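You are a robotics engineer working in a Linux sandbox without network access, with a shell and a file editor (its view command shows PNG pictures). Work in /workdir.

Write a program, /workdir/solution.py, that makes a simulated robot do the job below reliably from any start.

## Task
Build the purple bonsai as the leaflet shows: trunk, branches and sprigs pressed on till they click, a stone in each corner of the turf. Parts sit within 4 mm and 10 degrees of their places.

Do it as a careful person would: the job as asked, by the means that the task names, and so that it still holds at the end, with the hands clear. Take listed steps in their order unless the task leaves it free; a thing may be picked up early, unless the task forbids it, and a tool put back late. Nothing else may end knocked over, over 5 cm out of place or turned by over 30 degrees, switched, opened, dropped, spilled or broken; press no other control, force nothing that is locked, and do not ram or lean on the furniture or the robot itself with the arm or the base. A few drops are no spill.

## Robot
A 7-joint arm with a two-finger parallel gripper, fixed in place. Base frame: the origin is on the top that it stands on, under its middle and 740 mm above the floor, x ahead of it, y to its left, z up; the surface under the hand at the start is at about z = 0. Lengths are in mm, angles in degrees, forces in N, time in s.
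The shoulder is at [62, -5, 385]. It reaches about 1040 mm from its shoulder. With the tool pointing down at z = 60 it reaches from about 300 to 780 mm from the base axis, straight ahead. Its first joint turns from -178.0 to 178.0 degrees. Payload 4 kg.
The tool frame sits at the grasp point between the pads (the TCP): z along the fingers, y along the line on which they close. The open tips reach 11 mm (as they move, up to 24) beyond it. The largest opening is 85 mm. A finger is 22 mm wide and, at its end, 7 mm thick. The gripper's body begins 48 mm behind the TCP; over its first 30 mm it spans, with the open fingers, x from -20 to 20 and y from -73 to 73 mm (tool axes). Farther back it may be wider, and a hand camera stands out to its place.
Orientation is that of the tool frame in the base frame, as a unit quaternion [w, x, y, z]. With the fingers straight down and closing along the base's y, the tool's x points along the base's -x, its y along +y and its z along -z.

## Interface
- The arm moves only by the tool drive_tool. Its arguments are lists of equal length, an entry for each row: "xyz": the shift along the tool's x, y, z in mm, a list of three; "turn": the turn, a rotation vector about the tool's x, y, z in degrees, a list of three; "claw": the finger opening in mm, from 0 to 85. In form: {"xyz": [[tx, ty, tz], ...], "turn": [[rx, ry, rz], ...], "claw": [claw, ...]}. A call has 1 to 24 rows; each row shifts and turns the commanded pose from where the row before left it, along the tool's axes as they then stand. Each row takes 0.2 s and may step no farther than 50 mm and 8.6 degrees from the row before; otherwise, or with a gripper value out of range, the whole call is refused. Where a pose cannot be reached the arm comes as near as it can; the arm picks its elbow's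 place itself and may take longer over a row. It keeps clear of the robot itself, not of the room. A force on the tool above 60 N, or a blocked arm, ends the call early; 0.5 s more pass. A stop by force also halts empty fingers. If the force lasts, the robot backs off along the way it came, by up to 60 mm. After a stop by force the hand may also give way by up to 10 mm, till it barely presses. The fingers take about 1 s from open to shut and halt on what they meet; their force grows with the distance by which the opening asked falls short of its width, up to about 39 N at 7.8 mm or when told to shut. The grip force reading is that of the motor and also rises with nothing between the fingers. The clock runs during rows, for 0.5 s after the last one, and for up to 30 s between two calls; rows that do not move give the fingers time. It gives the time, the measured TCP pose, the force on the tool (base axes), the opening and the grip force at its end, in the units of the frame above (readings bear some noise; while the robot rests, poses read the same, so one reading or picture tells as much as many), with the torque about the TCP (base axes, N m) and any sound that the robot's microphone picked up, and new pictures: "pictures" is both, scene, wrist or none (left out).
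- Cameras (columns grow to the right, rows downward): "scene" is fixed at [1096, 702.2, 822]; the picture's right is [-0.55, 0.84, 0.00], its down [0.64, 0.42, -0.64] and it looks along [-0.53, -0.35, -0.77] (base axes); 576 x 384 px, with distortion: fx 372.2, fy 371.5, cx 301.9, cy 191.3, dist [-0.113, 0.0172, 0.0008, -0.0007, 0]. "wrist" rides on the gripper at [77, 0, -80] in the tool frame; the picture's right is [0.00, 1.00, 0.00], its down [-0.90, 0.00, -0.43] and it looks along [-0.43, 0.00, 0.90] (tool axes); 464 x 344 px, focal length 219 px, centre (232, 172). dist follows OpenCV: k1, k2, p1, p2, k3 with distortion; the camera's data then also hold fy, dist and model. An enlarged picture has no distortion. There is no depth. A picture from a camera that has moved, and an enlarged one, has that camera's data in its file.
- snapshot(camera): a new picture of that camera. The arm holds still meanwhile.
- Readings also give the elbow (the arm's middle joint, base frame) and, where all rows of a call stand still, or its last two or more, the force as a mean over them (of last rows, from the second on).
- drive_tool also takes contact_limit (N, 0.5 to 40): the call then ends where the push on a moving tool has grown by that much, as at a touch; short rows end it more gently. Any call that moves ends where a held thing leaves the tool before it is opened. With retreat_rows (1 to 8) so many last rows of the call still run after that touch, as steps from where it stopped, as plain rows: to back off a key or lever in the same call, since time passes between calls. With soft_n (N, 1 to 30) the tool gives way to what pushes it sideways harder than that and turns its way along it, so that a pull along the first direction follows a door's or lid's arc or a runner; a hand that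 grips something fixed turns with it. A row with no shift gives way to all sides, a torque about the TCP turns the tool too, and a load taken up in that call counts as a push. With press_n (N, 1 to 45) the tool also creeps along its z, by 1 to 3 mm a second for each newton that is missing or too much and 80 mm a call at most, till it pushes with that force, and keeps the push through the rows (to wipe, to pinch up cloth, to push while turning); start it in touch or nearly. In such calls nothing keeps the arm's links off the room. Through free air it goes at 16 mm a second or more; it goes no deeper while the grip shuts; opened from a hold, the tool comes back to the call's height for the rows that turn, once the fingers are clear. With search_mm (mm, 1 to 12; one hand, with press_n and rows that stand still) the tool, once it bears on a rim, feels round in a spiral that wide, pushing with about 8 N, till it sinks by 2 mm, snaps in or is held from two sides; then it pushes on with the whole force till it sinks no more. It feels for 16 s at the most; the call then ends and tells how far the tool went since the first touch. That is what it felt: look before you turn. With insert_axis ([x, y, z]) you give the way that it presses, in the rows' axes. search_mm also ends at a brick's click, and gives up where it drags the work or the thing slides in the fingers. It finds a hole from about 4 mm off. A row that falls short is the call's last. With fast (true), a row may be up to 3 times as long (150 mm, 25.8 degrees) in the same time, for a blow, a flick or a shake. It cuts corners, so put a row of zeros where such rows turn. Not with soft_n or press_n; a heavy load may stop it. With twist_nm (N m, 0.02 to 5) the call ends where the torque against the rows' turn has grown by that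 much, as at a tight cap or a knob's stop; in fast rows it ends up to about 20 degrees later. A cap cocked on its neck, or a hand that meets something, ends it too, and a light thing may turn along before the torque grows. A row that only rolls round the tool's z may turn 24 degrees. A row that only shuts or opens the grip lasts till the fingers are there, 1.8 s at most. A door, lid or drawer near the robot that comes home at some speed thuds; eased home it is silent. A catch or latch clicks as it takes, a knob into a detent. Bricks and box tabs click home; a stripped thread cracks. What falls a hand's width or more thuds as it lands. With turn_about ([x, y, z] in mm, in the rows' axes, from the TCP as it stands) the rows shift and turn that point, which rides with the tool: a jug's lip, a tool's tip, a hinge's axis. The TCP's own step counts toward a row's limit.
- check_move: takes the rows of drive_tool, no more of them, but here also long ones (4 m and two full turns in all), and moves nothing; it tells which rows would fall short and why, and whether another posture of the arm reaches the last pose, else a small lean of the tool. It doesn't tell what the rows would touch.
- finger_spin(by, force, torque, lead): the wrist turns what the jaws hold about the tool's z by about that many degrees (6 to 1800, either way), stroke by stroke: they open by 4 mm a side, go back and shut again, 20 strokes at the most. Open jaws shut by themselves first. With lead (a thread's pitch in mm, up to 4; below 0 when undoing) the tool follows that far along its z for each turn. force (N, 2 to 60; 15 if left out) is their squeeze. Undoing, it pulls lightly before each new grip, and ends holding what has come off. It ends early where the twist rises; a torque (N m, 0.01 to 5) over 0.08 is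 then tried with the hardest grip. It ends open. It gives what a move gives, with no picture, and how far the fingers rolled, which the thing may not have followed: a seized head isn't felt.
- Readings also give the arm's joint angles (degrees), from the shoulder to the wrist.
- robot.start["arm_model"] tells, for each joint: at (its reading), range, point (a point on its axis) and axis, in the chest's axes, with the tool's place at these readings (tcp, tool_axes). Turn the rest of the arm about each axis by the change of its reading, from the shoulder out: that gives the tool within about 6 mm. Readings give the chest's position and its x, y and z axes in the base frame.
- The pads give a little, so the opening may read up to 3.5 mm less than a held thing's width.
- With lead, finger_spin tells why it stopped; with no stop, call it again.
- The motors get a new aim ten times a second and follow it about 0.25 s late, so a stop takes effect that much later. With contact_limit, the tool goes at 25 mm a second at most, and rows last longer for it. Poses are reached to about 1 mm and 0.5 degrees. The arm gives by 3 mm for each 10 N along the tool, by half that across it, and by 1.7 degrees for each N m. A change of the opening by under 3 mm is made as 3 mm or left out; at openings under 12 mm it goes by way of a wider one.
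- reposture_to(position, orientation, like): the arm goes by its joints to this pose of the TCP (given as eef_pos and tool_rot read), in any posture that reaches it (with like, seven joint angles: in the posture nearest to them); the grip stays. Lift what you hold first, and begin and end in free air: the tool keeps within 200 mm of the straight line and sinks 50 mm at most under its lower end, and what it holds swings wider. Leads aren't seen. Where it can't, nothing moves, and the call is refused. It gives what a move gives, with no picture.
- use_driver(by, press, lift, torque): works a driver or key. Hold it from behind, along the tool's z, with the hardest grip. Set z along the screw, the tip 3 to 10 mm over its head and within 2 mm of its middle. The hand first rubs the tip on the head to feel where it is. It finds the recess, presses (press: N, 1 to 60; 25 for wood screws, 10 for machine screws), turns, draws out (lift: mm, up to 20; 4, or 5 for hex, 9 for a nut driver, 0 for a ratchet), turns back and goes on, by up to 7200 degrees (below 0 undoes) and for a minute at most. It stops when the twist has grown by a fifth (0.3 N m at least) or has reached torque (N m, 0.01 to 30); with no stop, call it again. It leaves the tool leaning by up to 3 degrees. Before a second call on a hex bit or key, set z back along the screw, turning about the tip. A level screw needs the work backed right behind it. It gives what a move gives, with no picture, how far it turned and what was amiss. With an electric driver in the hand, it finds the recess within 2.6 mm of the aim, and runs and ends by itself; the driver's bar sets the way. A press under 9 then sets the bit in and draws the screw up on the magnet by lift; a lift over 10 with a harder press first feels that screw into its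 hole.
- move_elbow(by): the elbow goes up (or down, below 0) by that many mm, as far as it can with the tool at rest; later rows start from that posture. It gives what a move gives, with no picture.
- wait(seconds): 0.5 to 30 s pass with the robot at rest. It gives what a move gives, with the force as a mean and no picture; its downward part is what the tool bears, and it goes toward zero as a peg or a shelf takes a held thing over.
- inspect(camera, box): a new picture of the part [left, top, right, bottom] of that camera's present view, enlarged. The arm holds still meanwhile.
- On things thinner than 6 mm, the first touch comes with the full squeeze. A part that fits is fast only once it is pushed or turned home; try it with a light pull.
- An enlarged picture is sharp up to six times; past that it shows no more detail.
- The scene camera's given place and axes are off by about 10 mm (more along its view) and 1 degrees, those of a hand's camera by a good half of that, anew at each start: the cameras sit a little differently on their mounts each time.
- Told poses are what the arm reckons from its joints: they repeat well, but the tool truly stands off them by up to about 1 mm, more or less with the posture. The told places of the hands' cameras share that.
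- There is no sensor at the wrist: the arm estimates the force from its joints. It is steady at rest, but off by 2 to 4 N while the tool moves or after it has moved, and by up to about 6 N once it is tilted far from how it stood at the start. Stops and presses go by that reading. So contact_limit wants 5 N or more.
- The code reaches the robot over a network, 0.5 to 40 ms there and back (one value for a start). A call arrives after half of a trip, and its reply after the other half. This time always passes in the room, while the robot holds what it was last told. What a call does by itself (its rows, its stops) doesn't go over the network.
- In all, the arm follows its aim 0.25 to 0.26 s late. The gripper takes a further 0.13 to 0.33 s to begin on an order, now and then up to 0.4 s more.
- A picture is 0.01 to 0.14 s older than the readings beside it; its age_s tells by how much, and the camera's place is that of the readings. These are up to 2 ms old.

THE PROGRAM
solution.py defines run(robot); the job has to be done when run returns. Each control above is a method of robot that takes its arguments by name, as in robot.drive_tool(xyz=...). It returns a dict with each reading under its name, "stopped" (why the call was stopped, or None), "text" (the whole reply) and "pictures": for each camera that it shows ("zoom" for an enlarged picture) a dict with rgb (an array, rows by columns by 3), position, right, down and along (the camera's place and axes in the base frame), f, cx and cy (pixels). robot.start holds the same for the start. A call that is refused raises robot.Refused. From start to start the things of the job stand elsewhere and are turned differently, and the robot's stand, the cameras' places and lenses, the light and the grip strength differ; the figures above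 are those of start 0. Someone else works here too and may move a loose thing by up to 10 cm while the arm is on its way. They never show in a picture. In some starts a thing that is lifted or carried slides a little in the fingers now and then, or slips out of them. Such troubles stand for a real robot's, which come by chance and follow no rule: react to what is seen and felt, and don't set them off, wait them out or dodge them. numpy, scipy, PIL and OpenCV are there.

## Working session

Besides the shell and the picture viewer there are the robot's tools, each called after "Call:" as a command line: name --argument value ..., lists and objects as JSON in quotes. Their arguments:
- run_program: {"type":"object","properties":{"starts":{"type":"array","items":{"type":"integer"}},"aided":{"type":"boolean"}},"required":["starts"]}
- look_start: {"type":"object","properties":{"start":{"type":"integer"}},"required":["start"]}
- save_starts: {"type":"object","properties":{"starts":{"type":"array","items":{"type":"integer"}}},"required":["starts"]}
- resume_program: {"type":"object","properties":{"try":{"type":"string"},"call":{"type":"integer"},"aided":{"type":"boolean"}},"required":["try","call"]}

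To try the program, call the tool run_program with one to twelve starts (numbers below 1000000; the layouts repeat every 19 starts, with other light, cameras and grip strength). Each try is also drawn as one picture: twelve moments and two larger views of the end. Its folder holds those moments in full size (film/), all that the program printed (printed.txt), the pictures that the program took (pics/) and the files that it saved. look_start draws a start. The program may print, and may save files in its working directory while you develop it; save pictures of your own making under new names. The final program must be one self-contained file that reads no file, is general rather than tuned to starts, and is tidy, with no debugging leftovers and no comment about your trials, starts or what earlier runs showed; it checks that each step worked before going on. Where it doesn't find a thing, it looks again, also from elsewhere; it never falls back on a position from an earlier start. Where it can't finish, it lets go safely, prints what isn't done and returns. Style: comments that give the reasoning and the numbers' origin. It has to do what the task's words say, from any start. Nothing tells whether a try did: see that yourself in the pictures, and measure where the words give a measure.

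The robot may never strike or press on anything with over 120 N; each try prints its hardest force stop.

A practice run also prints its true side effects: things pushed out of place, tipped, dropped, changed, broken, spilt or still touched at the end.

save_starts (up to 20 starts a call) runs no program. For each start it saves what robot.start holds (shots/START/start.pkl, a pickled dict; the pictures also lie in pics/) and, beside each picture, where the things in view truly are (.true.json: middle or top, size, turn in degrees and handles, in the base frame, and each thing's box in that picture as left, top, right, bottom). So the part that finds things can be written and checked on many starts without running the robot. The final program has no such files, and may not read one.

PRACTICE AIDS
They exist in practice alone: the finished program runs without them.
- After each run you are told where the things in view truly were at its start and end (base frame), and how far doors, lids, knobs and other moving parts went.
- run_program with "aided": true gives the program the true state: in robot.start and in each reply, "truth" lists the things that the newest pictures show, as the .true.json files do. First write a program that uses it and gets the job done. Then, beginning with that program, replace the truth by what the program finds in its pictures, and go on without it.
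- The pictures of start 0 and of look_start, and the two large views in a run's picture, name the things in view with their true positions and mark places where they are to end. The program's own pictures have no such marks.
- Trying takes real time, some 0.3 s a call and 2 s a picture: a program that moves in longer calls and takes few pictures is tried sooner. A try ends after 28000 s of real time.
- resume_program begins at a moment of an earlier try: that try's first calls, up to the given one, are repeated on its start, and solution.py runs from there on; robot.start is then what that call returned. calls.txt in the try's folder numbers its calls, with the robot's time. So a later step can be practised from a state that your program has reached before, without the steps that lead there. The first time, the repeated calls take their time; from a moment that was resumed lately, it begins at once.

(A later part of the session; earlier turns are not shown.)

```bash
cd /workdir && wc -l src/* && cat src/90_job.py
```

```text
   106 src/00_head.py
    25 src/05_dev.py
    93 src/10_kin.py
   399 src/20_vision.py
    68 src/30_hand.py
    52 src/39_limbs.py
   288 src/40_parts.py
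   218 src/50_plan.py
   164 src/60_arm.py
   105 src/70_find.py
   307 src/72_find_parts.py
   315 src/80_bench.py
   381 src/85_hold.py
   356 src/90_job.py
  2877 total
# ---------------------------------------------------------------- building

FAULTS = (Trouble, ValueError, IndexError)  # the latter two come from fits that find nothing to go by
PATIENCE = 30  # how many mishaps are put right before the job is given up


class Guess:
    """The odds of where a held part's home truly is, from where the cameras put it. They err most along the hand
    camera's line of sight. Touches narrow it down: a peg slides in from 1 mm off, from 2.5 mm off it still gets
    2.2 mm deep into the socket's mouth, and from 7.5 mm off a pin misses a stem altogether."""

    AXIS = np.arange(-11, 11.1, 0.5)
    HOMES = block(AXIS, AXIS, AXIS).reshape(-1, len(AXIS), 3)  # places x heights

    def __init__(self, depth, sight, along, across):
        self.flat = depth + 0.8  # the height over home at which the part's flat end is felt to bear on the peg
        spread = along ** 2 * np.outer(sight, sight) + np.diag([across, across, 1.2]) ** 2
        self.odds = (1 + np.sum(self.HOMES @ np.linalg.inv(spread) * self.HOMES, -1) / 6) ** -4.5

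    def best(self):
        """The place that is most worth trying."""
        off = cdist(self.HOMES[:, 0], self.HOMES[:, 0])
        k = np.argmax((np.exp(-off ** 2) + 0.1 * (off < 2.5) - 0.3 * (off > 7.5)) @ self.odds.sum(1))
        return np.average(self.HOMES[k], 0, self.odds[off[k] < 1.5].sum(0))

    def stuck_at(self, place):
        off = norm(self.HOMES[..., :2] - place[:2])
        height = self.HOMES[..., 2] + self.flat - 2.2 * np.exp(-(off / 2.6) ** 8)
        self.odds *= (np.exp(-0.5 * ((place[2] - height) / 0.5) ** 2) * (off < 8.3) + 0.03) * (1 - 0.85 * np.exp(-off ** 4))

    def missed_at(self, place):
        self.odds *= (norm(self.HOMES[..., :2] - place[:2]) > 6.8) + 0.01


class Job(Handler):
    mishaps = 0

    def line_up(self, step, place):
        """Brings the held part 8 mm over its peg and measures both: the hand camera sees finely across its line of
        sight, the scene camera makes up for the rest. Returns the tool pose at which the part is home,
        and a guess at its error."""
        arm, held, height = self.arm, self.held, step.depth + 8
        arm.glide(shifted(self.planter.pose @ place @ inv(held.pose), height * UP), 8)
        DEV["tag"] = "lineup"  # DEV
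        radius = {SPRIG: 30, STONE: 70}.get(step.kind, 60)
        views = [arm.look(apply(self.planter.pose @ place, [0, 0, height]), radius, camera) for camera in ("wrist", "scene")]
        before = held.pose  # DEV
        save("lineup%d" % views[0].number, dict(held=held.pose, pivot=held.pivot, planter=self.planter.pose, place=place, step=step.name, built=[(s.name, s.measured) for s in self.built], opening=arm.opening, truth=DEV.get("truth")))  # DEV
        target, doubt = self.measure_mates(place, views, radius)
        log("line up: held", (held.pose - before)[:3, 3], rotvec(held.pose[:3, :3] @ before[:3, :3].T), "match %.2f" % held.match, held.seen_in, "target", ((target.pose - self.planter.pose) @ place)[:3, 3], "match %.2f" % target.match, target.seen_in, "doubt", doubt, "pic", views[0].number); note_truth(held, arm.tool)  # DEV
        sight = unit(arm.tool[:3, :3] @ (held.pose - arm.mount)[:3, 3])
        return (target.pose if target.match > 0.3 else self.planter.pose) @ place @ inv(held.pose), Guess(step.depth, sight, *doubt)

    def measure_mates(self, place, views, radius):
        """Fits the held part and the tree: first as a whole, then only round the place, as each joint has some play.
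        Returns the tree, and how far the two may be off along and across the hand camera's line of sight."""
        held, (wrist, scene) = self.held, views
        target = self.assembly((2, 2, 0.7, 0.2, 0.2, 0.7), place[:3, 3])

        def register(play, focus, reaches):
            """Lays the scene camera's picture on the tree as the hand camera has it. Returns whether they agree."""
            view, tree = scene.behind([held]), Body(target.shape, target.pose, pivot=target.pivot)
            view.play, tree.focus = play * SCENE_PLAY, focus
            fit([tree], [view], reaches)
            scene.pose, scene.play = view.fitted, SCENE_PLAY / 2
            log("   registered %.2f" % tree.match, tree.seen); DEV.setdefault("reg", []).append((tree.match, tree.seen))  # DEV
            return tree.match > 0.3 or tree.seen < 100

        fit_across([target], wrist.behind([held]), (5, 3, 2, 1.2))
        self.planter_in_doubt = not register(2, np.inf, (6, 4, 2.5, 1.5, 1))
        target.play, target.focus, held.play = 0.6 * target.play, radius, hold_play(held.kind)
        if held.kind is not SPRIG:
            fit([held, target], views, (6, 5, 4, 3, 2, 1.2, 0.8, 0.6))
            return target, (3, 1.5)
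        fit_across([held, target], wrist, (6, 5, 4, 3, 2, 1.2, 0.8, 0.6))
        register(1, 40, (3, 2, 1.2, 0.8, 0.6))
        shift = None if self.planter_in_doubt else find_stem(scene, held, wrist.pose[:3, 3])
        if shift is not None:
            target.pose = shifted(target.pose, -shift)
        return target, (3.5 if shift is None else 1.5, 0.6 if target.match > 0.3 and min(*held.seen_in, *target.seen_in) > 18 else 1.5)

    def touch_down(self, step, at):
        """Lowers the held part till it meets something, and sees whether a light push takes it on. Returns the tool's
        pose at the touch."""
        arm = self.arm
        arm.aim = arm.tool
        arm.glide(shifted(at, (step.depth + 3.5) * UP), 3)
        heights = np.r_[step.depth + np.arange(2, -4, -1), np.arange(step.depth - 5, -6, -2)]
        arm.drive([shifted(at, height * UP) for height in heights], contact_limit=6)
        touch = arm.tool
        log("touch at", (arm.tool - at)[:3, 3])  # DEV
        for force in (7, 11):  # it may only have met the socket's chamfer; while it sinks, it is on its way
            if (arm.tool - at)[2, 3] > step.depth / 3 and arm.opening > 2.5 and (force == 7 or (touch - arm.tool)[2, 3] > 1.2):
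                arm.push(force)
                log("pushed to", (arm.tool - at)[:3, 3])  # DEV
        return touch

    def enter(self, step, home, guess, wary):
        """Gets the held part onto its peg and, if the grip allows, presses it home. Returns whether it may be let go.
        While it bears on the peg's end, it is lifted and tried a little aside: rubbing would drag the planter or tip
        the part. A sprig that is all the way down and stands a full push with no click is on the twig beside its pin."""
        arm, clicks, sprig = self.arm, self.arm.clicks, step.kind is SPRIG
        for _ in range(10):
            aside = guess.best()
            log("aimed", aside)  # DEV
            at = shifted(home, aside)
            touch = self.touch_down(step, at)
            if arm.clicks == clicks and not self.holding():
                raise Trouble(f"the {step.kind.name} has slipped out of the fingers")
            height, slid = (arm.tool - at)[2, 3], False
            on = arm.clicks > clicks or -4 < height < 0.55 * step.depth and (not sprig or norm(aside[:2]) < 2 or self.sits(step))
            if on and (sprig or off_axis(inv(self.held.pose)) < 16.5):  # as by the trunk's stem; from farther out a press would tilt it
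                slid = arm.press((9, 13, 17, 22, 28), clicks, min(arm.tool[2, 3] - 3.5, at[2, 3] - 2.5))
            step.fast = arm.clicks > clicks
            if step.fast or on and (not sprig or slid or height > 1.5):
                return step.fast or not (sprig and wary) and self.sits(step)
            (guess.stuck_at if height > 0.55 * step.depth else guess.missed_at)((touch - home)[:3, 3])
            arm.line(shifted(arm.aim, max(step.depth + 5 - height, 5) * UP), 4)
        return False

    def sits(self, step):
        """Whether the held part, which has not clicked, is on its peg. The hand sinks just as far if a branch tips in
        the fingers, or if a sprig slides down beside its pin and leaves the green bare."""
        DEV["tag"] = "sits"  # DEV
        arm, held, seat = self.arm, self.held, self.planter.pose @ step.seat
        if step.kind is SPRIG:
            pin = apply(seat, np.outer((5, 7, 9), UP))
            shown = [arm.look(pin[1], 30, camera).probe("green", pin, 2.5).mean() for camera in ("wrist", "scene")]
            log("pin shows", shown)  # DEV
            return max(shown) < 0.2
        found = find_in_hand(held, arm.look(apply(arm.tool, held.middle), held.kind.reach + 12), arm.opening)
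        log("sits", found, "%.1f %.1f" % gap(arm.tool @ held.pose, seat))  # DEV
        return not found or np.all(np.less(gap(arm.tool @ held.pose, seat), (step.depth - 3, 12)))

    def approach(self, step, costs):
        """Carries the held part over its place, and returns which of the step's ways it is to be left in."""
        self.watch_planter()
        for _ in range(2):  # a part that has slid in the fingers on the way wants another pose of the hand
            before = self.held.pose
            way = self.bring(self.planter.pose @ step.seat @ step.ways, costs, step.kind is SPRIG)
            self.measure_held(rough=step.kind is SPRIG)  # it was seen after the pick, and touch can make up for a little
            if np.all(np.less(gap(before, self.held.pose), (4, 6))):
                break
        return step.ways[way]

    def put(self, step):
        """Leaves the held part in its place. If a sprig will not go on, the hand comes from another side, where the
        cameras err otherwise."""
        arm, costs = self.arm, 2 * step.ways[:, 2, 3]
        for tries in range(3):
            way = self.approach(step, costs)
            home, guess = self.line_up(step, step.seat @ way)
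            if step.kind is STONE:
                arm.aim = arm.tool
                arm.line(shifted(home, -0.8 * UP), 2, contact_limit=10)  # let go in the air, it spins
                log("stone left at", (arm.tool - home)[:3, 3], way[2, 3])  # DEV
                break
            if self.enter(step, home, guess, wary=tries == 0):
                break
            arm.line(shifted(arm.aim, (home[2, 3] + LIFT - arm.aim[2, 3]) * UP), 4)
            self.measure_held(rough=step.kind is SPRIG)
            costs = costs + 5 * short_of(angle_between(step.ways[:, :3, 0], way[:3, 0]), 60)
        else:
            raise Trouble(f"the {step.name} does not go on")
        self.let_go(upward=step.kind is SPRIG)
        self.built.append(step)

    def slipped_over(self, step):
        """Whether the fingers have lost a part over its peg. The arm goes on for a quarter of a second after that."""
        if self.held is None or step.kind is STONE or self.holding():
            return False
        off = (self.arm.tool @ self.held.pose - self.planter.pose @ step.seat)[:3, 3]
        return norm(off[:2]) < 35 and off[2] < 2 * LIFT

    def claim(self, step):
        """Checks whether a part has dropped into its place. If so, a click that no other part accounts for was its own."""
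        self.built.append(step)
        self.check(step)
        step.fast = self.arm.clicks > sum(other.fast for other in self.built if other.kind is not STONE)

    def restock(self, step):
        """Finds all the parts anew. One that is missing, or is found at this step's peg, may sit on it already."""
        self.survey()
        seated = Part(step.kind, self.planter.pose @ step.seat)
        if step.kind is not STONE:
            self.loose = [part for part in self.loose if part.kind is not step.kind or not part.is_at(seated)]
            if self.count(step.kind) < KIT[step.kind]:
                self.claim(step)

    def press_from_above(self, step):
        """The pads slide on a smooth part from about 20 N on. Fingertips that stand on it need no friction."""
        arm, presses, clicks = self.arm, step.kind.presses, self.arm.clicks
        width, obstacles = presses["width"][0], self.obstacles()
        opening = width + 8 * (width > 0)
        tools = shifted(self.planter.pose @ step.seat @ presses["tool"], 5 * UP)
        cost, q = rate_grips(self.kin, obstacles, tools, np.full(len(tools), opening), 0, arm.joints, 0)
        cost += presses["cost"]
        log("presses", np.sort(cost)[:4], np.argmin(cost))  # DEV
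        arm.grip(opening)
        k = self.travel(q, way_back(tools), cost, obstacles)
        if k is None:
            raise Trouble(f"the {step.name} cannot be reached from above")
        arm.glide(tools[k] @ pose([0, 0, -15]), 12)
        arm.line(tools[k], 3, contact_limit=10)
        if width:  # shut any sooner or any farther, the fingers would ride up on a limb and tilt it
            arm.grip(width + 3)
            arm.push(8)
            arm.grip(width - 1 if width > 12 else 0)
        arm.press((8, 14, 20, 27, 35, 45), clicks, arm.tool[2, 3] - 12)
        step.fast = arm.clicks > clicks
        arm.grip(opening)
        arm.line(way_back(arm.aim), 18)

    def check(self, step, limits=(3, 5)):
        """Measures a part against the planter: a stone to see that it is in its place, a trunk or a branch because
        its turn matters for the parts that go on it. What is not there counts as loose again. Of the 4 mm and
        10 degrees that are allowed, the limits keep some for the error of measuring."""
        DEV["tag"] = "after"  # DEV
        kind, views = step.kind, []
        # From over 50 degrees up, a sprig's crown hides its stem.
        aim, elevations = (10 * UP, (40, 30, 20)) if kind is SPRIG else (kind.middle, (88, 70, 55))
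        middle = apply(self.planter.pose @ step.seat, aim)
        play = (3, 3, 0.3, 0.5, 0.5, 8) if kind is STONE else (0.6, 0.6, 0.6, 0.7, 0.7, 2) if step.fast else (1, 1, 4, 2, 2, 2)
        for count in range(4):
            self.vantage(middle, 250, views, elevations, steep=kind is STONE and not views)
            views.append(self.arm.look(middle, kind.reach + 55))
            if count:
                part = Part(kind, self.planter.pose @ step.seat, play)
                self.built.remove(step)
                part.pivot, base = np.zeros(3), self.assembly((2, 2, 0.3, 0.05, 0.05, 1))
                part.views = self.screened(views, pot=False)
                self.built.append(step)
                fit([part, base], views, (6, 4, 3, 2, 1.2, 0.8, 0.6))
                seen = inv(base.pose) @ part.pose
                log("check", (seen - step.seat)[:3, 3], rotvec(seen[:3, :3] @ step.seat[:3, :3].T), "match %.2f %.2f" % (part.match, base.match), "presence %.2f" % presence(part, part.views), "base", (base.pose - self.planter.pose)[:3, 3]); note_truth(part)  # DEV
                if base.match < 0.3:
                    self.follow_planter(views)
                elif part.match > 0.4:
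                    break
        if not step.fast:  # till it is pressed, it may stand some way up its peg
            seen = shifted(seen, -np.clip((seen - step.seat)[2, 3], 0, step.depth / 2) * UP)
        placed = np.all(np.less(gap(seen, step.seat), limits if kind is STONE else (3.2, 6.5)))
        shown = presence(part, part.views)
        if placed and part.match > max(0.37 - 0.4 * shown, 0.2):  # amid the tree, one of the two signs may be weak
            if step.fast and kind in BLACK_KINDS:
                step.measured = seen
                if base.match > 0.45:
                    self.planter.pose = base.pose
                    self.tune_scene()
        elif kind is STONE or not step.fast or kind is SPRIG and shown < -0.2:
            self.built.remove(step)
            step.fast = kind is STONE
            self.loose.append(Part(kind, part.pose))
            raise Trouble(f"the {step.name} is not in its place")

    def review(self):
        """Looks over the whole tree: a falling part may have moved a stone, or the hand may have brushed a sprig off."""
        DEV["tag"] = "review"  # DEV
        views = self.look_round(apply(self.planter.pose, [0, 0, 200]), 330, 170, 3, (55, 42, 30))
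        self.follow_planter(views)
        for step, part in list(zip(self.built, self.tree())):
            if step.kind is SPRIG:  # DEV
                log("review", step.name, "%.2f" % presence(part, views))  # DEV
            if step.kind is STONE or step.kind is SPRIG and presence(part, views) < 0.3:
                self.attempt(self.check, step, (3.8, 8.5), tries=1)

    def fit_on(self, step):
        """Does what is left to do of a step."""
        if step not in self.built and (self.stock_in_doubt or any(self.count(kind) < self.counted[kind] for kind in KIT)):
            self.restock(step)
        if step not in self.built:
            self.fetch(step)
            dump(self, "held%d" % len(self.built))  # DEV
            try:
                self.put(step)
            except Trouble:
                if not self.slipped_over(step):
                    raise
                self.let_go(upward=step.kind is SPRIG)
                self.claim(step)
        if not step.fast:
            dump(self, "set%d" % len(self.built))  # DEV
            self.press_from_above(step)
        if step.kind is not SPRIG or not step.fast:
            self.check(step)
        if not step.fast:
            raise Trouble(f"the {step.name} does not click")

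    def attempt(self, action, *arguments, tries=6):
        """Tries an action till it works, putting right what goes wrong in between."""
        for _ in range(tries):
            try:
                self.recover()
                return action(*arguments)
            except FAULTS as trouble:
                log("TROUBLE", trouble); isinstance(trouble, Trouble) or log(traceback.format_exc())  # DEV
                self.surveyed and dump(self, "trouble%d" % self.mishaps)  # DEV
                self.stock_in_doubt |= isinstance(trouble, Blocked)  # something is not where it is thought to be
                self.mishaps += 1
                if self.mishaps >= PATIENCE:
                    raise

    def left(self, steps):
        return [step for step in steps if not (step in self.built and step.fast)]

    def build(self, steps):
        """A step that will not work is tried again in the next round, when the table is clearer."""
        if RESUME: self.attempt = lambda *a, f=self.attempt, **k: delattr(self, "attempt")  # DEV
        self.attempt(lambda: self.survey(self.calibrate()), tries=3)
        if not self.counted:
            raise Trouble("the parts are not to be found")
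        dump(self, "bench")  # DEV
        for _ in range(3):
            for step in self.left(steps):
                if steps.index(step) > STOP: return  # DEV
                if steps.index(step) in SKIP: continue  # DEV
                if step.mate is None or not self.left([step.mate]):
                    log("=====", step.name)  # DEV
                    self.attempt(self.fit_on, step)
                    dump(self, "done%d" % steps.index(step))  # DEV
            self.attempt(self.review, tries=2)
            if SKIP: return  # DEV
            if not self.left(steps):
                return

    def leave(self):
        """Empties the hand and takes it well away from the tree."""
        try:
            if self.holding():
                self.lay_down()
            self.held = None
            self.vantage(apply(self.planter.pose, [0, 0, 150]), 400)
        except FAULTS:
            if self.holding():  # set it down right here
                self.arm.line(shifted(self.arm.aim, -self.arm.aim[2, 3] * UP), contact_limit=5)
                self.let_go()


def run(robot):
    DEV["robot"] = robot; DEV["start"] = robot.start  # DEV
    if RESUME: robot = Resumed(robot)  # DEV
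    steps, job = leaflet_steps(), Job(robot)
    if RESUME: job = load(robot.real, RESUME, steps)  # DEV
    HOOK(job, steps)  # DEV
    try:
        job.build(steps)
    except FAULTS as trouble:
        print("Stopped:", trouble)
    except Exception as e: print(repr(e)); log(traceback.format_exc())  # DEV
    save("views", DEV["views"])  # DEV
    if job.surveyed:
        with suppress(*FAULTS):
            job.leave()
    left = [step.name for step in job.left(steps)]
    print(len(left), "left,", job.mishaps, "mishaps"); return  # DEV
    print("Not done: " + ", ".join(left) if left else "The bonsai is built.")
```

```bash
cd /workdir && cat src/85_hold.py
```

```text
# ---------------------------------------------------------------- taking, holding and laying down

EASE = 5  # how much wider than a part the fingers open to leave it


class Step:
    """One part's place on the planter or on its mate, and how far the peg or pin there goes into it."""

    def __init__(self, name, kind, place, depth=0.0, mate=None):
        self.name, self.kind, self.place, self.depth, self.mate = name, kind, place, depth, mate
        self.measured = None  # where the part is seen to sit: the pegs leave it about 3 degrees of play
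        self.fast = kind is STONE  # whether it needs no more pressing
        # The ways to leave it there: a sprig is round, and the rim may keep the fingers from setting a stone quite down.
        # A stone is a little lopsided, and turns back by about 2 degrees as it settles.
        self.ways = level_poses([0, 0, 0], 5 if kind is SPRIG else 360)
        if kind is STONE:
            self.ways = pose(np.outer(np.arange(9), UP), rot(2 * UP))

    @property
    def seat(self):
        """The part's pose in the planter's frame. Each degree of the trunk's turn would put the outermost pin 2.4 mm
        off (140 mm from the trunk's peg, 100 from its branch's), so the branches use their own play to turn back."""
        if self.measured is not None:
            return self.measured
        if self.mate is None:
            return self.place
        back = np.clip(-1.4 * azimuth_of(self.mate.seat[:3, 0]), -2, 2) if self.mate.kind is TRUNK else 0
        return self.mate.seat @ self.place @ pose(axes=rot(back * UP))


def leaflet_steps():
    """In the leaflet's order. Within one of its pictures the lower pins come first, while the hand has room there."""
    trunk = Step("trunk", TRUNK, TRUNK_SEAT, 17.4)
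    branches = {colour: Step(BRANCHES[colour].name, BRANCHES[colour], pose(top, rot(azimuth * UP)), PEG_LENGTH, trunk)
                for colour, (top, azimuth) in STUBS.items()}
    steps = [*(Step(f"stone {k + 1}", STONE, place) for k, place in enumerate(STONE_PLACES)), trunk, *branches.values()]
    for mates in ((trunk, branches["blue"]), [branches["red"]], [branches["yellow"]]):
        sprigs = [Step(f"sprig {k + 1} on the {mate.name}", SPRIG, pose(pin), PIN_LENGTH, mate)
                  for mate in mates for k, pin in enumerate(mate.kind.pins)]
        steps += sorted(sprigs, key=lambda step: step.seat[2, 3])
    return steps


class Handler(Bench):
    def rate(self, poses, grips, obstacles, spare, **options):
        """Costs and postures (poses x grips) of the hand at a part that stands at one of these poses."""
        tools = np.reshape(poses, (-1, 1, 4, 4)) @ grips["tool"]
        widths = np.broadcast_to(grips["width"], tools.shape[:2])
        cost, q = rate_grips(self.kin, obstacles, tools.reshape(-1, 4, 4), widths.ravel(), spare, self.arm.joints, **options)
        return cost.reshape(tools.shape[:2]), q.reshape(*tools.shape[:2], 7)

    def blindness(self, tools, q, seat, obstacles):
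        """What it costs that the cameras cannot watch a sprig go on: the tree may hide the pin from the hand camera,
        the robot may hide it from the scene camera, or both may look the same way."""
        pin, scene = apply(seat, 6 * UP), self.arm.scene.pose[:3, 3]
        sights = unit(apply(shifted(tools, 20 * UP), self.arm.mount[:3, 3]) - pin)
        hidden = short_of(obstacles.ball_gap(pin + sights[:, None] * np.arange(20, 110, 8)[:, None], 0), 6)
        beam = Obstacles(obstacles.blocks[:1], chain_balls([(*pin, 0), (*scene, 0)], 10))
        blocked = short_of(np.minimum(beam.hand_gap(tools, 42), beam.arm_gap(self.kin, q)), 12)
        return 3 * np.minimum(hidden, 1) + 2 * np.minimum(blocked + short_of(angle_between(sights, scene - pin), 70), 1)

    def seat_costs(self, step, without):
        """For each firm grip, the cost of putting the part in its place with it."""
        grips, stone, obstacles = step.kind.grips, step.kind is STONE, self.obstacles(without)
        seat = self.planter.pose @ step.seat @ (step.ways[-1] if stone else np.eye(4))
        options = dict(least=-1.5, upward=True) if step.kind is SPRIG else {}  # at need, the hand may graze leaves
        (cost,), (q,) = self.rate(seat, grips, obstacles, EASE, **options)
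        if step.kind is SPRIG:  # grips that differ only by a turn about the stem serve alike
            cost += 0.5 * self.blindness(seat @ grips["tool"], q, seat, obstacles)
            family = np.unique(grips["tool"][:, 2].round(2) + 0.0, axis=0, return_inverse=True)[1].ravel()
            cost = np.array([cost[family == k].min() for k in range(family.max() + 1)])[family]
        return cost + grips["cost"]

    def way_out(self, part):
        """The direction in which to lift a part: straight up, unless something overhangs it."""
        ways, obstacles = np.vstack([UP, *(heading(np.arange(0, 360, 45.0), e) for e in (60, 35))]), self.obstacles(part)
        room = np.min([obstacles.load_gap(shifted(part.pose, far * ways), part.kind.balls) for far in (12, 25, LIFT)], 0)
        return UP if part.on_peg else ways[np.argmin(short_of(room, 4) - ways[:, 2])]

    def pick_costs(self, part, grips):
        """Grips like those that have failed on the part cost more."""
        cost, q = self.rate(part.pose, grips, self.obstacles(part), part.kind.spare,
                            least=0 if part.kind is STONE else 1.2, way=self.way_out(part))
        cost[0] += part.on_peg * np.maximum(off_axis(grips["tool"]) - 10, 0) / 4  # pinched far from its socket, it tends to jam
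        for tool in part.tried:
            cost[0] += 4 * (norm(grips["tool"][:, :3, 3] - tool[:3, 3]) < 12) * (angle_between(grips["tool"][:, :3, 1], tool[:3, 1]) < 20)
        return cost[0], q[0]

    def spread_out(self, kind, rests, obstacles, count, propped=False):
        """These ways for a part to lie, turned every way on the places of the bare table that have the most room
        round them and are in easy reach, and what each costs for being near the table's edge or upside down. A branch
        may also be propped up all round the boards."""
        places = apply(self.table, block(np.arange(-540, 541, 20), np.arange(100, 500, 20), [0]))
        room = cKDTree(obstacles.balls[obstacles.balls[:, 2] < 250, :2]).query(places[:, :2])[0]
        merit = np.minimum(room, 130) - 0.3 * np.maximum(np.abs(norm(places[:, :2] - self.kin.shoulder[:2]) - 560) - 120, 0)
        merit -= 60 * short_of(self.to_edge(places), 180)
        merit[obstacles.block_gap((places + 12 * UP)[:, None]) < 10] = -np.inf
        spots = np.array(distinct(pose(places[np.argsort(-merit)]), count, 55, 0))
        rests = (level_poses(spots[:, :3, 3], 30)[:, None] @ rests).reshape(-1, 4, 4)
        if kind in BRANCHES.values() and propped:
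            for board in self.boards:
                edge = loop_balls(rounded(*(board.kind.core[-1, :2] - 18), 1, 0), 0, 45)[:, :3]
                rests = np.vstack([rests, board.pose @ level_poses(edge, 30) @ kind.propped])
            rests = rests[self.to_edge(rests[:, :3, 3]) > 70]
        rests = rests[obstacles.load_gap(shifted(rests, 9 * UP), kind.balls) > 6]
        return rests, 5 * short_of(self.to_edge(apply(rests, kind.middle)), 180) + 10 * upside_down(kind, rests)

    def locate(self, part):
        """Looks at a part from two sides, or more if its outline is not clear, and farther round if it is not there."""
        DEV["tag"] = "locate"  # DEV
        kind, views, new = part.kind, [], None
        for elevations in ((88, 70, 55, 42), (88, 70, 55, 42), (55, 42, 30), (70, 55, 42)):
            self.vantage(part.middle, 230, views, elevations, steep=kind is STONE and not views)
            views.append(self.arm.look(part.middle, kind.reach + 55))
            if len(views) > 1:
                found = [p for p in self.take_stock(views, part.middle, kind.reach + 40, {SPRIG, STONE, kind}) if p.kind is kind]
                new = min(found, key=lambda p: norm(p.middle - part.middle), default=None) or self.confirm(part, views)
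                if new is not None:
                    fit([new], new.views, (5, 3, 2, 1.2, 0.8, 0.6))
                    log("located match %.2f" % new.match, new.seen); note_truth(new)  # DEV
                    if new.match > 0.45 and new.seen > 15:
                        break
                elif len(views) > 2:
                    break
        self.loose = [other for other in self.loose if other is not part or other is new]
        if new is None:
            self.search(part.middle, kind.reach + 115)
            raise Trouble(f"the {kind.name} is not where it was")
        new.tried = part.tried if norm(new.middle - part.middle) < 6 else []
        new.failures = part.failures
        return new

    def confirm(self, part, views):
        """The finders expect things to lie on something level. One that sits askew on the tree is only fitted anew."""
        part.views = self.screened(views, pot=False)
        fit([part], part.views, (6, 4, 3, 2, 1.2, 0.8))
        if part.match > 0.4 and part.seen > 15 or part.kind is SPRIG and presence(part, part.views) > 0.5:
            self.loose += [] if part in self.loose else [part]
            return part

    def search(self, middle, radius):
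        DEV["tag"] = "search"  # DEV
        self.take_stock(self.look_round(middle, 350, radius + 15, 3), middle, radius, KIT)

    def plan_detour(self, part, seat_cost):
        """The ways to take a part and lay it down so that it can be taken better: grips, costs, postures,
        and the rests with their onward costs."""
        kind, obstacles = part.kind, self.obstacles(part)
        # A sprig is round, so once it is held it counts as pinched along its y.
        finals = some_best(np.where((kind is not SPRIG) | (np.abs(kind.grips["tool"][:, 1, 1]) > 0.99), seat_cost, np.inf), 80)
        grips = {key: np.concatenate([kind.grips[key], column]) for key, column in loose_grips(self.kin, obstacles, part).items()}
        cost, q = self.pick_costs(part, grips)
        cost += grips["cost"]
        picks = some_best(cost, 60)
        if not len(picks) or not len(finals):
            raise Trouble(f"the {kind.name} is out of reach")
        grips, cost, q = subset(grips, picks), cost[picks], q[picks]
        held = dict(grips, tool=pose(axes=axis_turns(UP, (kind is SPRIG) * (90 - azimuth_of(grips["tool"][:, :3, 1])))) @ grips["tool"])
        ways = np.vstack([kind.rests, kind.on_edge]) if upside_down(kind, part.pose) else kind.rests
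        for spots in (6, 35):
            rests, risk = self.spread_out(kind, ways, obstacles, spots, part.failures < 4)
            total = self.rate(rests, held, obstacles, EASE)[0] + cost
            useful = some_best(total.min(1) + risk, 300)
            rests, total = rests[useful], total[useful]
            lying = pose(rests[:, :3, 3], frame_zy(rests[:, :3, 2], np.cross(UP, rests[:, :3, 2]))) if kind is SPRIG else rests
            onward = (self.rate(lying, subset(kind.grips, finals), obstacles, kind.spare)[0] + seat_cost[finals]).min(1)
            # A poor rest may still lead to a better one, the more likely the nearer it is.
            onward = np.minimum(onward, 20 + norm(rests[:, :3, 3] - self.kin.shoulder) / 100) + risk[useful]
            total = (total + onward[:, None]).min(0, initial=np.inf)
            if total.min() < 16:
                break
        DEV["held"] = held  # DEV
        return grips, total, q, rests, onward

    def choose(self, step):
        """The loose part that is easiest to bring to this step's place, and what each grip costs there."""
        kind = step.kind
        parts = [part for part in self.loose if part.kind is kind]
        if not parts:
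            self.stock_in_doubt = True
            raise Trouble(f"no {kind.name} is to be found")
        parts = [part for part in parts if part.middle[2] > TURF and part.failures < 3][:1] or parts  # those are in the way
        seat_cost = self.seat_costs(step, parts[0] if len(parts) == 1 else None)
        costs = [self.pick_costs(part, kind.grips)[0] for part in parts]
        ranks = [min((cost + seat_cost).min(), cost.min() + 20, 35) + 4 * part.failures ** 2 for cost, part in zip(costs, parts)]
        log("ranks", np.array(ranks))  # DEV
        return parts[np.argmin(ranks)], seat_cost

    def fetch(self, step):
        """Takes a part for this step, if need be by way of laying it down otherwise. Returns when it is held ready."""
        kind = step.kind
        for _ in range(4):
            part, seat_cost = self.choose(step)
            part = self.locate(part)
            part.failures += 1  # this counts against it for as long as it is not in its place
            cost, q = self.pick_costs(part, kind.grips)
            log("pick", np.isfinite(cost).sum(), "seat", np.isfinite(seat_cost).sum(), "both", np.isfinite(cost + seat_cost).sum(), "best %.1f" % (cost + seat_cost).min())  # DEV
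            direct = cost + seat_cost
            if direct.min() > 9:
                grips, detour, detour_q, rests, onward = self.plan_detour(part, seat_cost)
                log("detour %.1f" % detour.min(initial=99), len(detour), len(rests))  # DEV
                if detour.min(initial=np.inf) + 3 < direct.min():
                    self.pick(part, grips, detour, detour_q, rough=kind is SPRIG)  # its crown may hide its stem
                    self.lay_down(rests, onward)
                    continue
            return self.pick(part, kind.grips, direct, q)
        raise Trouble(f"the {kind.name} does not come to lie in a useful way")

    def grasp(self, part, grips, cost, q):
        """Shuts the fingers on a loose part with the cheapest grip that the arm can get to."""
        arm, kind = self.arm, part.kind
        arm.grip(grips["width"][np.argmin(cost)] + kind.spare)
        k = self.travel(q, way_back(part.pose @ grips["tool"]), cost, self.obstacles())
        if k is None:
            raise Trouble(f"the {kind.name} is out of reach")
        grip, width = grips["tool"][k], grips["width"][k]
        arm.grip(width + kind.spare)
        part.tried = part.tried + [grip]
        log("grip", k, "cost %.1f" % cost[k], "width", width, "z in part", grip[:3, 2], "at", grip[:3, 3], "z", (part.pose @ grip)[:3, 2])  # DEV
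        DEV["tag"] = "before"  # DEV
        view = self.screened([arm.look(part.middle, kind.reach + 12)], pot=part.middle[2] < TURF)
        before = part.pose  # DEV
        if presence(part, view) < 0.3:
            raise Trouble(f"the {kind.name} has been moved")
        fit([part], part.views + view, (5, 3, 2, 1.2, 0.8, 0.6))
        log("sharpened %.1f %.1f" % gap(before, part.pose), "match %.2f" % part.match, part.seen); note_truth(part)  # DEV
        at = part.pose @ grip
        at = shifted(at, max(2.0 - apply(at, hand_corners(width))[:, 2].min(), 0) * UP)
        arm.glide(at @ pose([0, 0, -38]), 15)
        if not arm.line(at, 5, contact_limit=7) or gap(arm.tool, at)[0] < 2.5:
            arm.grip(0)
            arm.rest()
            # The pads read up to 3.5 mm under a part's width, limbs are knotty, a crown gives and a stone may turn.
            if max(width - (14 if kind in (SPRIG, STONE) else 7), 3) < arm.opening < width + 7:
                self.loose.remove(part)
                self.held = Part(kind, inv(arm.tool) @ part.pose, hold_play(kind))
                self.held.held, self.held.width, self.held.failures = True, width, part.failures
                return
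        arm.grip(width + kind.spare)
        arm.line(way_back(arm.aim), 12)
        raise Trouble(f"the fingers did not get round the {kind.name}")

    def width_held(self):
        """In steps of 3 mm, so that the few shapes of the hand can be kept. A crown springs back from the squeeze by
        nearly a third, to 42 mm or more."""
        opening = self.arm.opening
        if self.held.kind is SPRIG and opening > 20:
            opening = max(opening, min(1.25 * opening, 48), self.held.width, 42)
        return 3 * np.ceil(opening / 3)

    def draw_off(self, part):
        """Rocked about its socket as it rises, a branch does not jam on its square peg. If it does, the board's 6 N
        hang on the hand; else the force reading ends within 2 N of half its former offset."""
        arm = self.arm
        at, offset = arm.aim, arm.force[2]
        for heights in np.arange(0, 16, 0.4).reshape(2, -1):
            arm.drive([nudged(at, np.r_[h * UP, 2.5 * heading(110 * h)], apply(part.pose, [0, 0, 6])) for h in heights])
        arm.line(shifted(at, 20 * UP), 3)
        log("drawn off %.1f" % (arm.force[2] - offset / 2))  # DEV
        if arm.force[2] - offset / 2 < -4:
            raise Trouble(f"the {part.kind.name} takes the board along")

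    def pick(self, part, grips, cost, q, rough=False):
        arm = self.arm
        self.grasp(part, grips, cost, q)
        at = arm.aim
        try:
            if part.on_peg and part.kind is not SPRIG:
                self.draw_off(part)
            if arm.line(shifted(at, LIFT * self.way_out(part)), 5, contact_limit=25) and self.holding():
                raise Trouble(f"the {part.kind.name} does not come free")
            self.measure_held(rough)
        except Trouble:
            if self.holding():  # what is badly held is not carried about
                arm.line(at, 3, contact_limit=8)
                self.let_go()
                self.loose.append(part)
            raise

    def holding(self):
        """Fingers that are told to shut end at 0 if nothing is between them."""
        self.arm.rest()
        return self.held is not None and self.arm.opening > 2.5

    def measure_held(self, rough=False):
        """Finds out how the part sits in the fingers now. If a rough idea will do, it need not be seen."""
        arm, held = self.arm, self.held
        if not self.holding():
            raise Trouble(f"the {held.kind.name} has slipped out of the fingers")
        DEV["tag"] = "held"  # DEV
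        view = arm.look(apply(arm.tool, held.middle), held.kind.reach + 12)
        before = held.pose  # DEV
        found = find_in_hand(held, view, arm.opening)
        held.width = self.width_held()
        log("in hand", (held.pose - before)[:3, 3], rotvec(held.pose[:3, :3] @ before[:3, :3].T), "match %.2f" % held.match, held.seen); note_truth(held, arm.tool)  # DEV
        if not found and not rough:
            raise Trouble(f"the {held.kind.name} is not to be made out in the fingers")

    def bring(self, goals, extra=0.0, on_pin=False):
        """Carries the held part over the best of these goals, and returns its number."""
        held, obstacles = self.held, self.obstacles()
        tools = goals.reshape(-1, 4, 4) @ inv(held.pose)
        cost, q = rate_grips(self.kin, obstacles, tools, np.full(len(tools), held.width), EASE, self.arm.joints, -2, upward=on_pin)
        cost += extra + (self.blindness(tools, q, goals[0], obstacles) if on_pin else 0)
        len(cost) and log("bring", np.sort(cost)[:4], np.argmin(cost), on_pin and self.blindness(tools, q, goals[0], obstacles)[np.argmin(cost)])  # DEV
        k = self.travel(q, shifted(tools, LIFT * UP), cost, obstacles)
        if k is None:
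            raise NoWay(f"no way to carry the {held.kind.name} there")
        return k

    def let_go(self, upward=False):
        """Opens, backs off and shuts again, to feel whether the part has stayed behind."""
        arm, held = self.arm, self.held
        arm.grip(max(arm.opening, held.width - 3 * (held.kind is not SPRIG)) + EASE)
        arm.line(way_back(arm.aim, upward), 10)
        arm.grip(0)
        if self.holding():
            held.width += 6
            raise Trouble(f"the {held.kind.name} has stayed in the fingers")
        self.held = None
        arm.grip(30)

    def bring_to_rest(self, rests, onward):
        """Carries the held part over one of these poses, or else over another in which it lies still. Failing that,
        it is to be set down as it hangs in the fingers. Returns the pose."""
        kind = self.held.kind
        hanging = kind.on_table(self.arm.tool[:3, :3] @ self.held.pose[:3, :3])
        for spots in (6, 35):
            (steady, risk), (askew, more) = (self.spread_out(kind, some, self.obstacles(), spots) for some in (kind.rests, hanging[None]))
            goals = np.array([*rests, *steady, *askew])
            with suppress(NoWay):
                return goals[self.bring(goals, np.r_[onward, 40 + risk, 46 + more])]
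        raise Trouble(f"no room to lay the {kind.name} down")

    def lay_down(self, rests=(), onward=()):
        arm, held = self.arm, self.held
        rest = self.bring_to_rest(rests, onward)
        at = rest @ inv(held.pose)
        for _ in range(3):  # the force reading jumps as the arm sets off, and may stop it in mid air
            if not arm.line(shifted(at, -2 * UP), 3, contact_limit=6) or (arm.tool - at)[2, 3] < 3 or not self.holding():
                break
        if not self.holding():
            raise Trouble(f"the {held.kind.name} has slipped out of the fingers")
        log("laid down at", (arm.tool - at)[:3, 3], rest[:3, 3], rest[:3, 2], "tilt %.0f" % angle_between(rest[:3, 2], UP))  # DEV
        part = Part(held.kind, arm.tool @ held.pose)
        part.failures = held.failures
        self.let_go()
        self.loose.append(part)

    def recover(self):
        """After a mishap: lays down what is still held, or looks for what has dropped."""
        if self.holding():
            self.arm.line(shifted(self.arm.tool, 25 * UP), 4, contact_limit=15)  # it may still be on a peg
            self.lay_down()
        elif self.held is not None:
            fallen, self.held = apply(self.arm.tool, self.held.middle), None
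            self.stock_in_doubt = False  # the slip is what has stopped the arm
            self.arm.grip(30)
            self.search(fallen * [1, 1, 0] + 25 * UP, 200)


def upside_down(kind, poses):
    return (kind in BRANCHES.values()) & (poses[..., 2, 2] < -0.3)


def off_axis(tools):
    """How far from the socket's axis grips (in the part's frame) pinch it."""
    return norm(apply(tools, [0, 0, 15])[..., :2])


def subset(grips, rows):
    return {key: column[rows] for key, column in grips.items()}


def some_best(cost, count):
    """Indices of finite costs: the best, and an even spread of the rest for variety."""
    order = np.argsort(cost)[:np.isfinite(cost).sum()]
    rest = order[count // 2:]
    return np.r_[order[:count // 2], rest[::max(2 * len(rest) // count, 1)]].astype(int)
```

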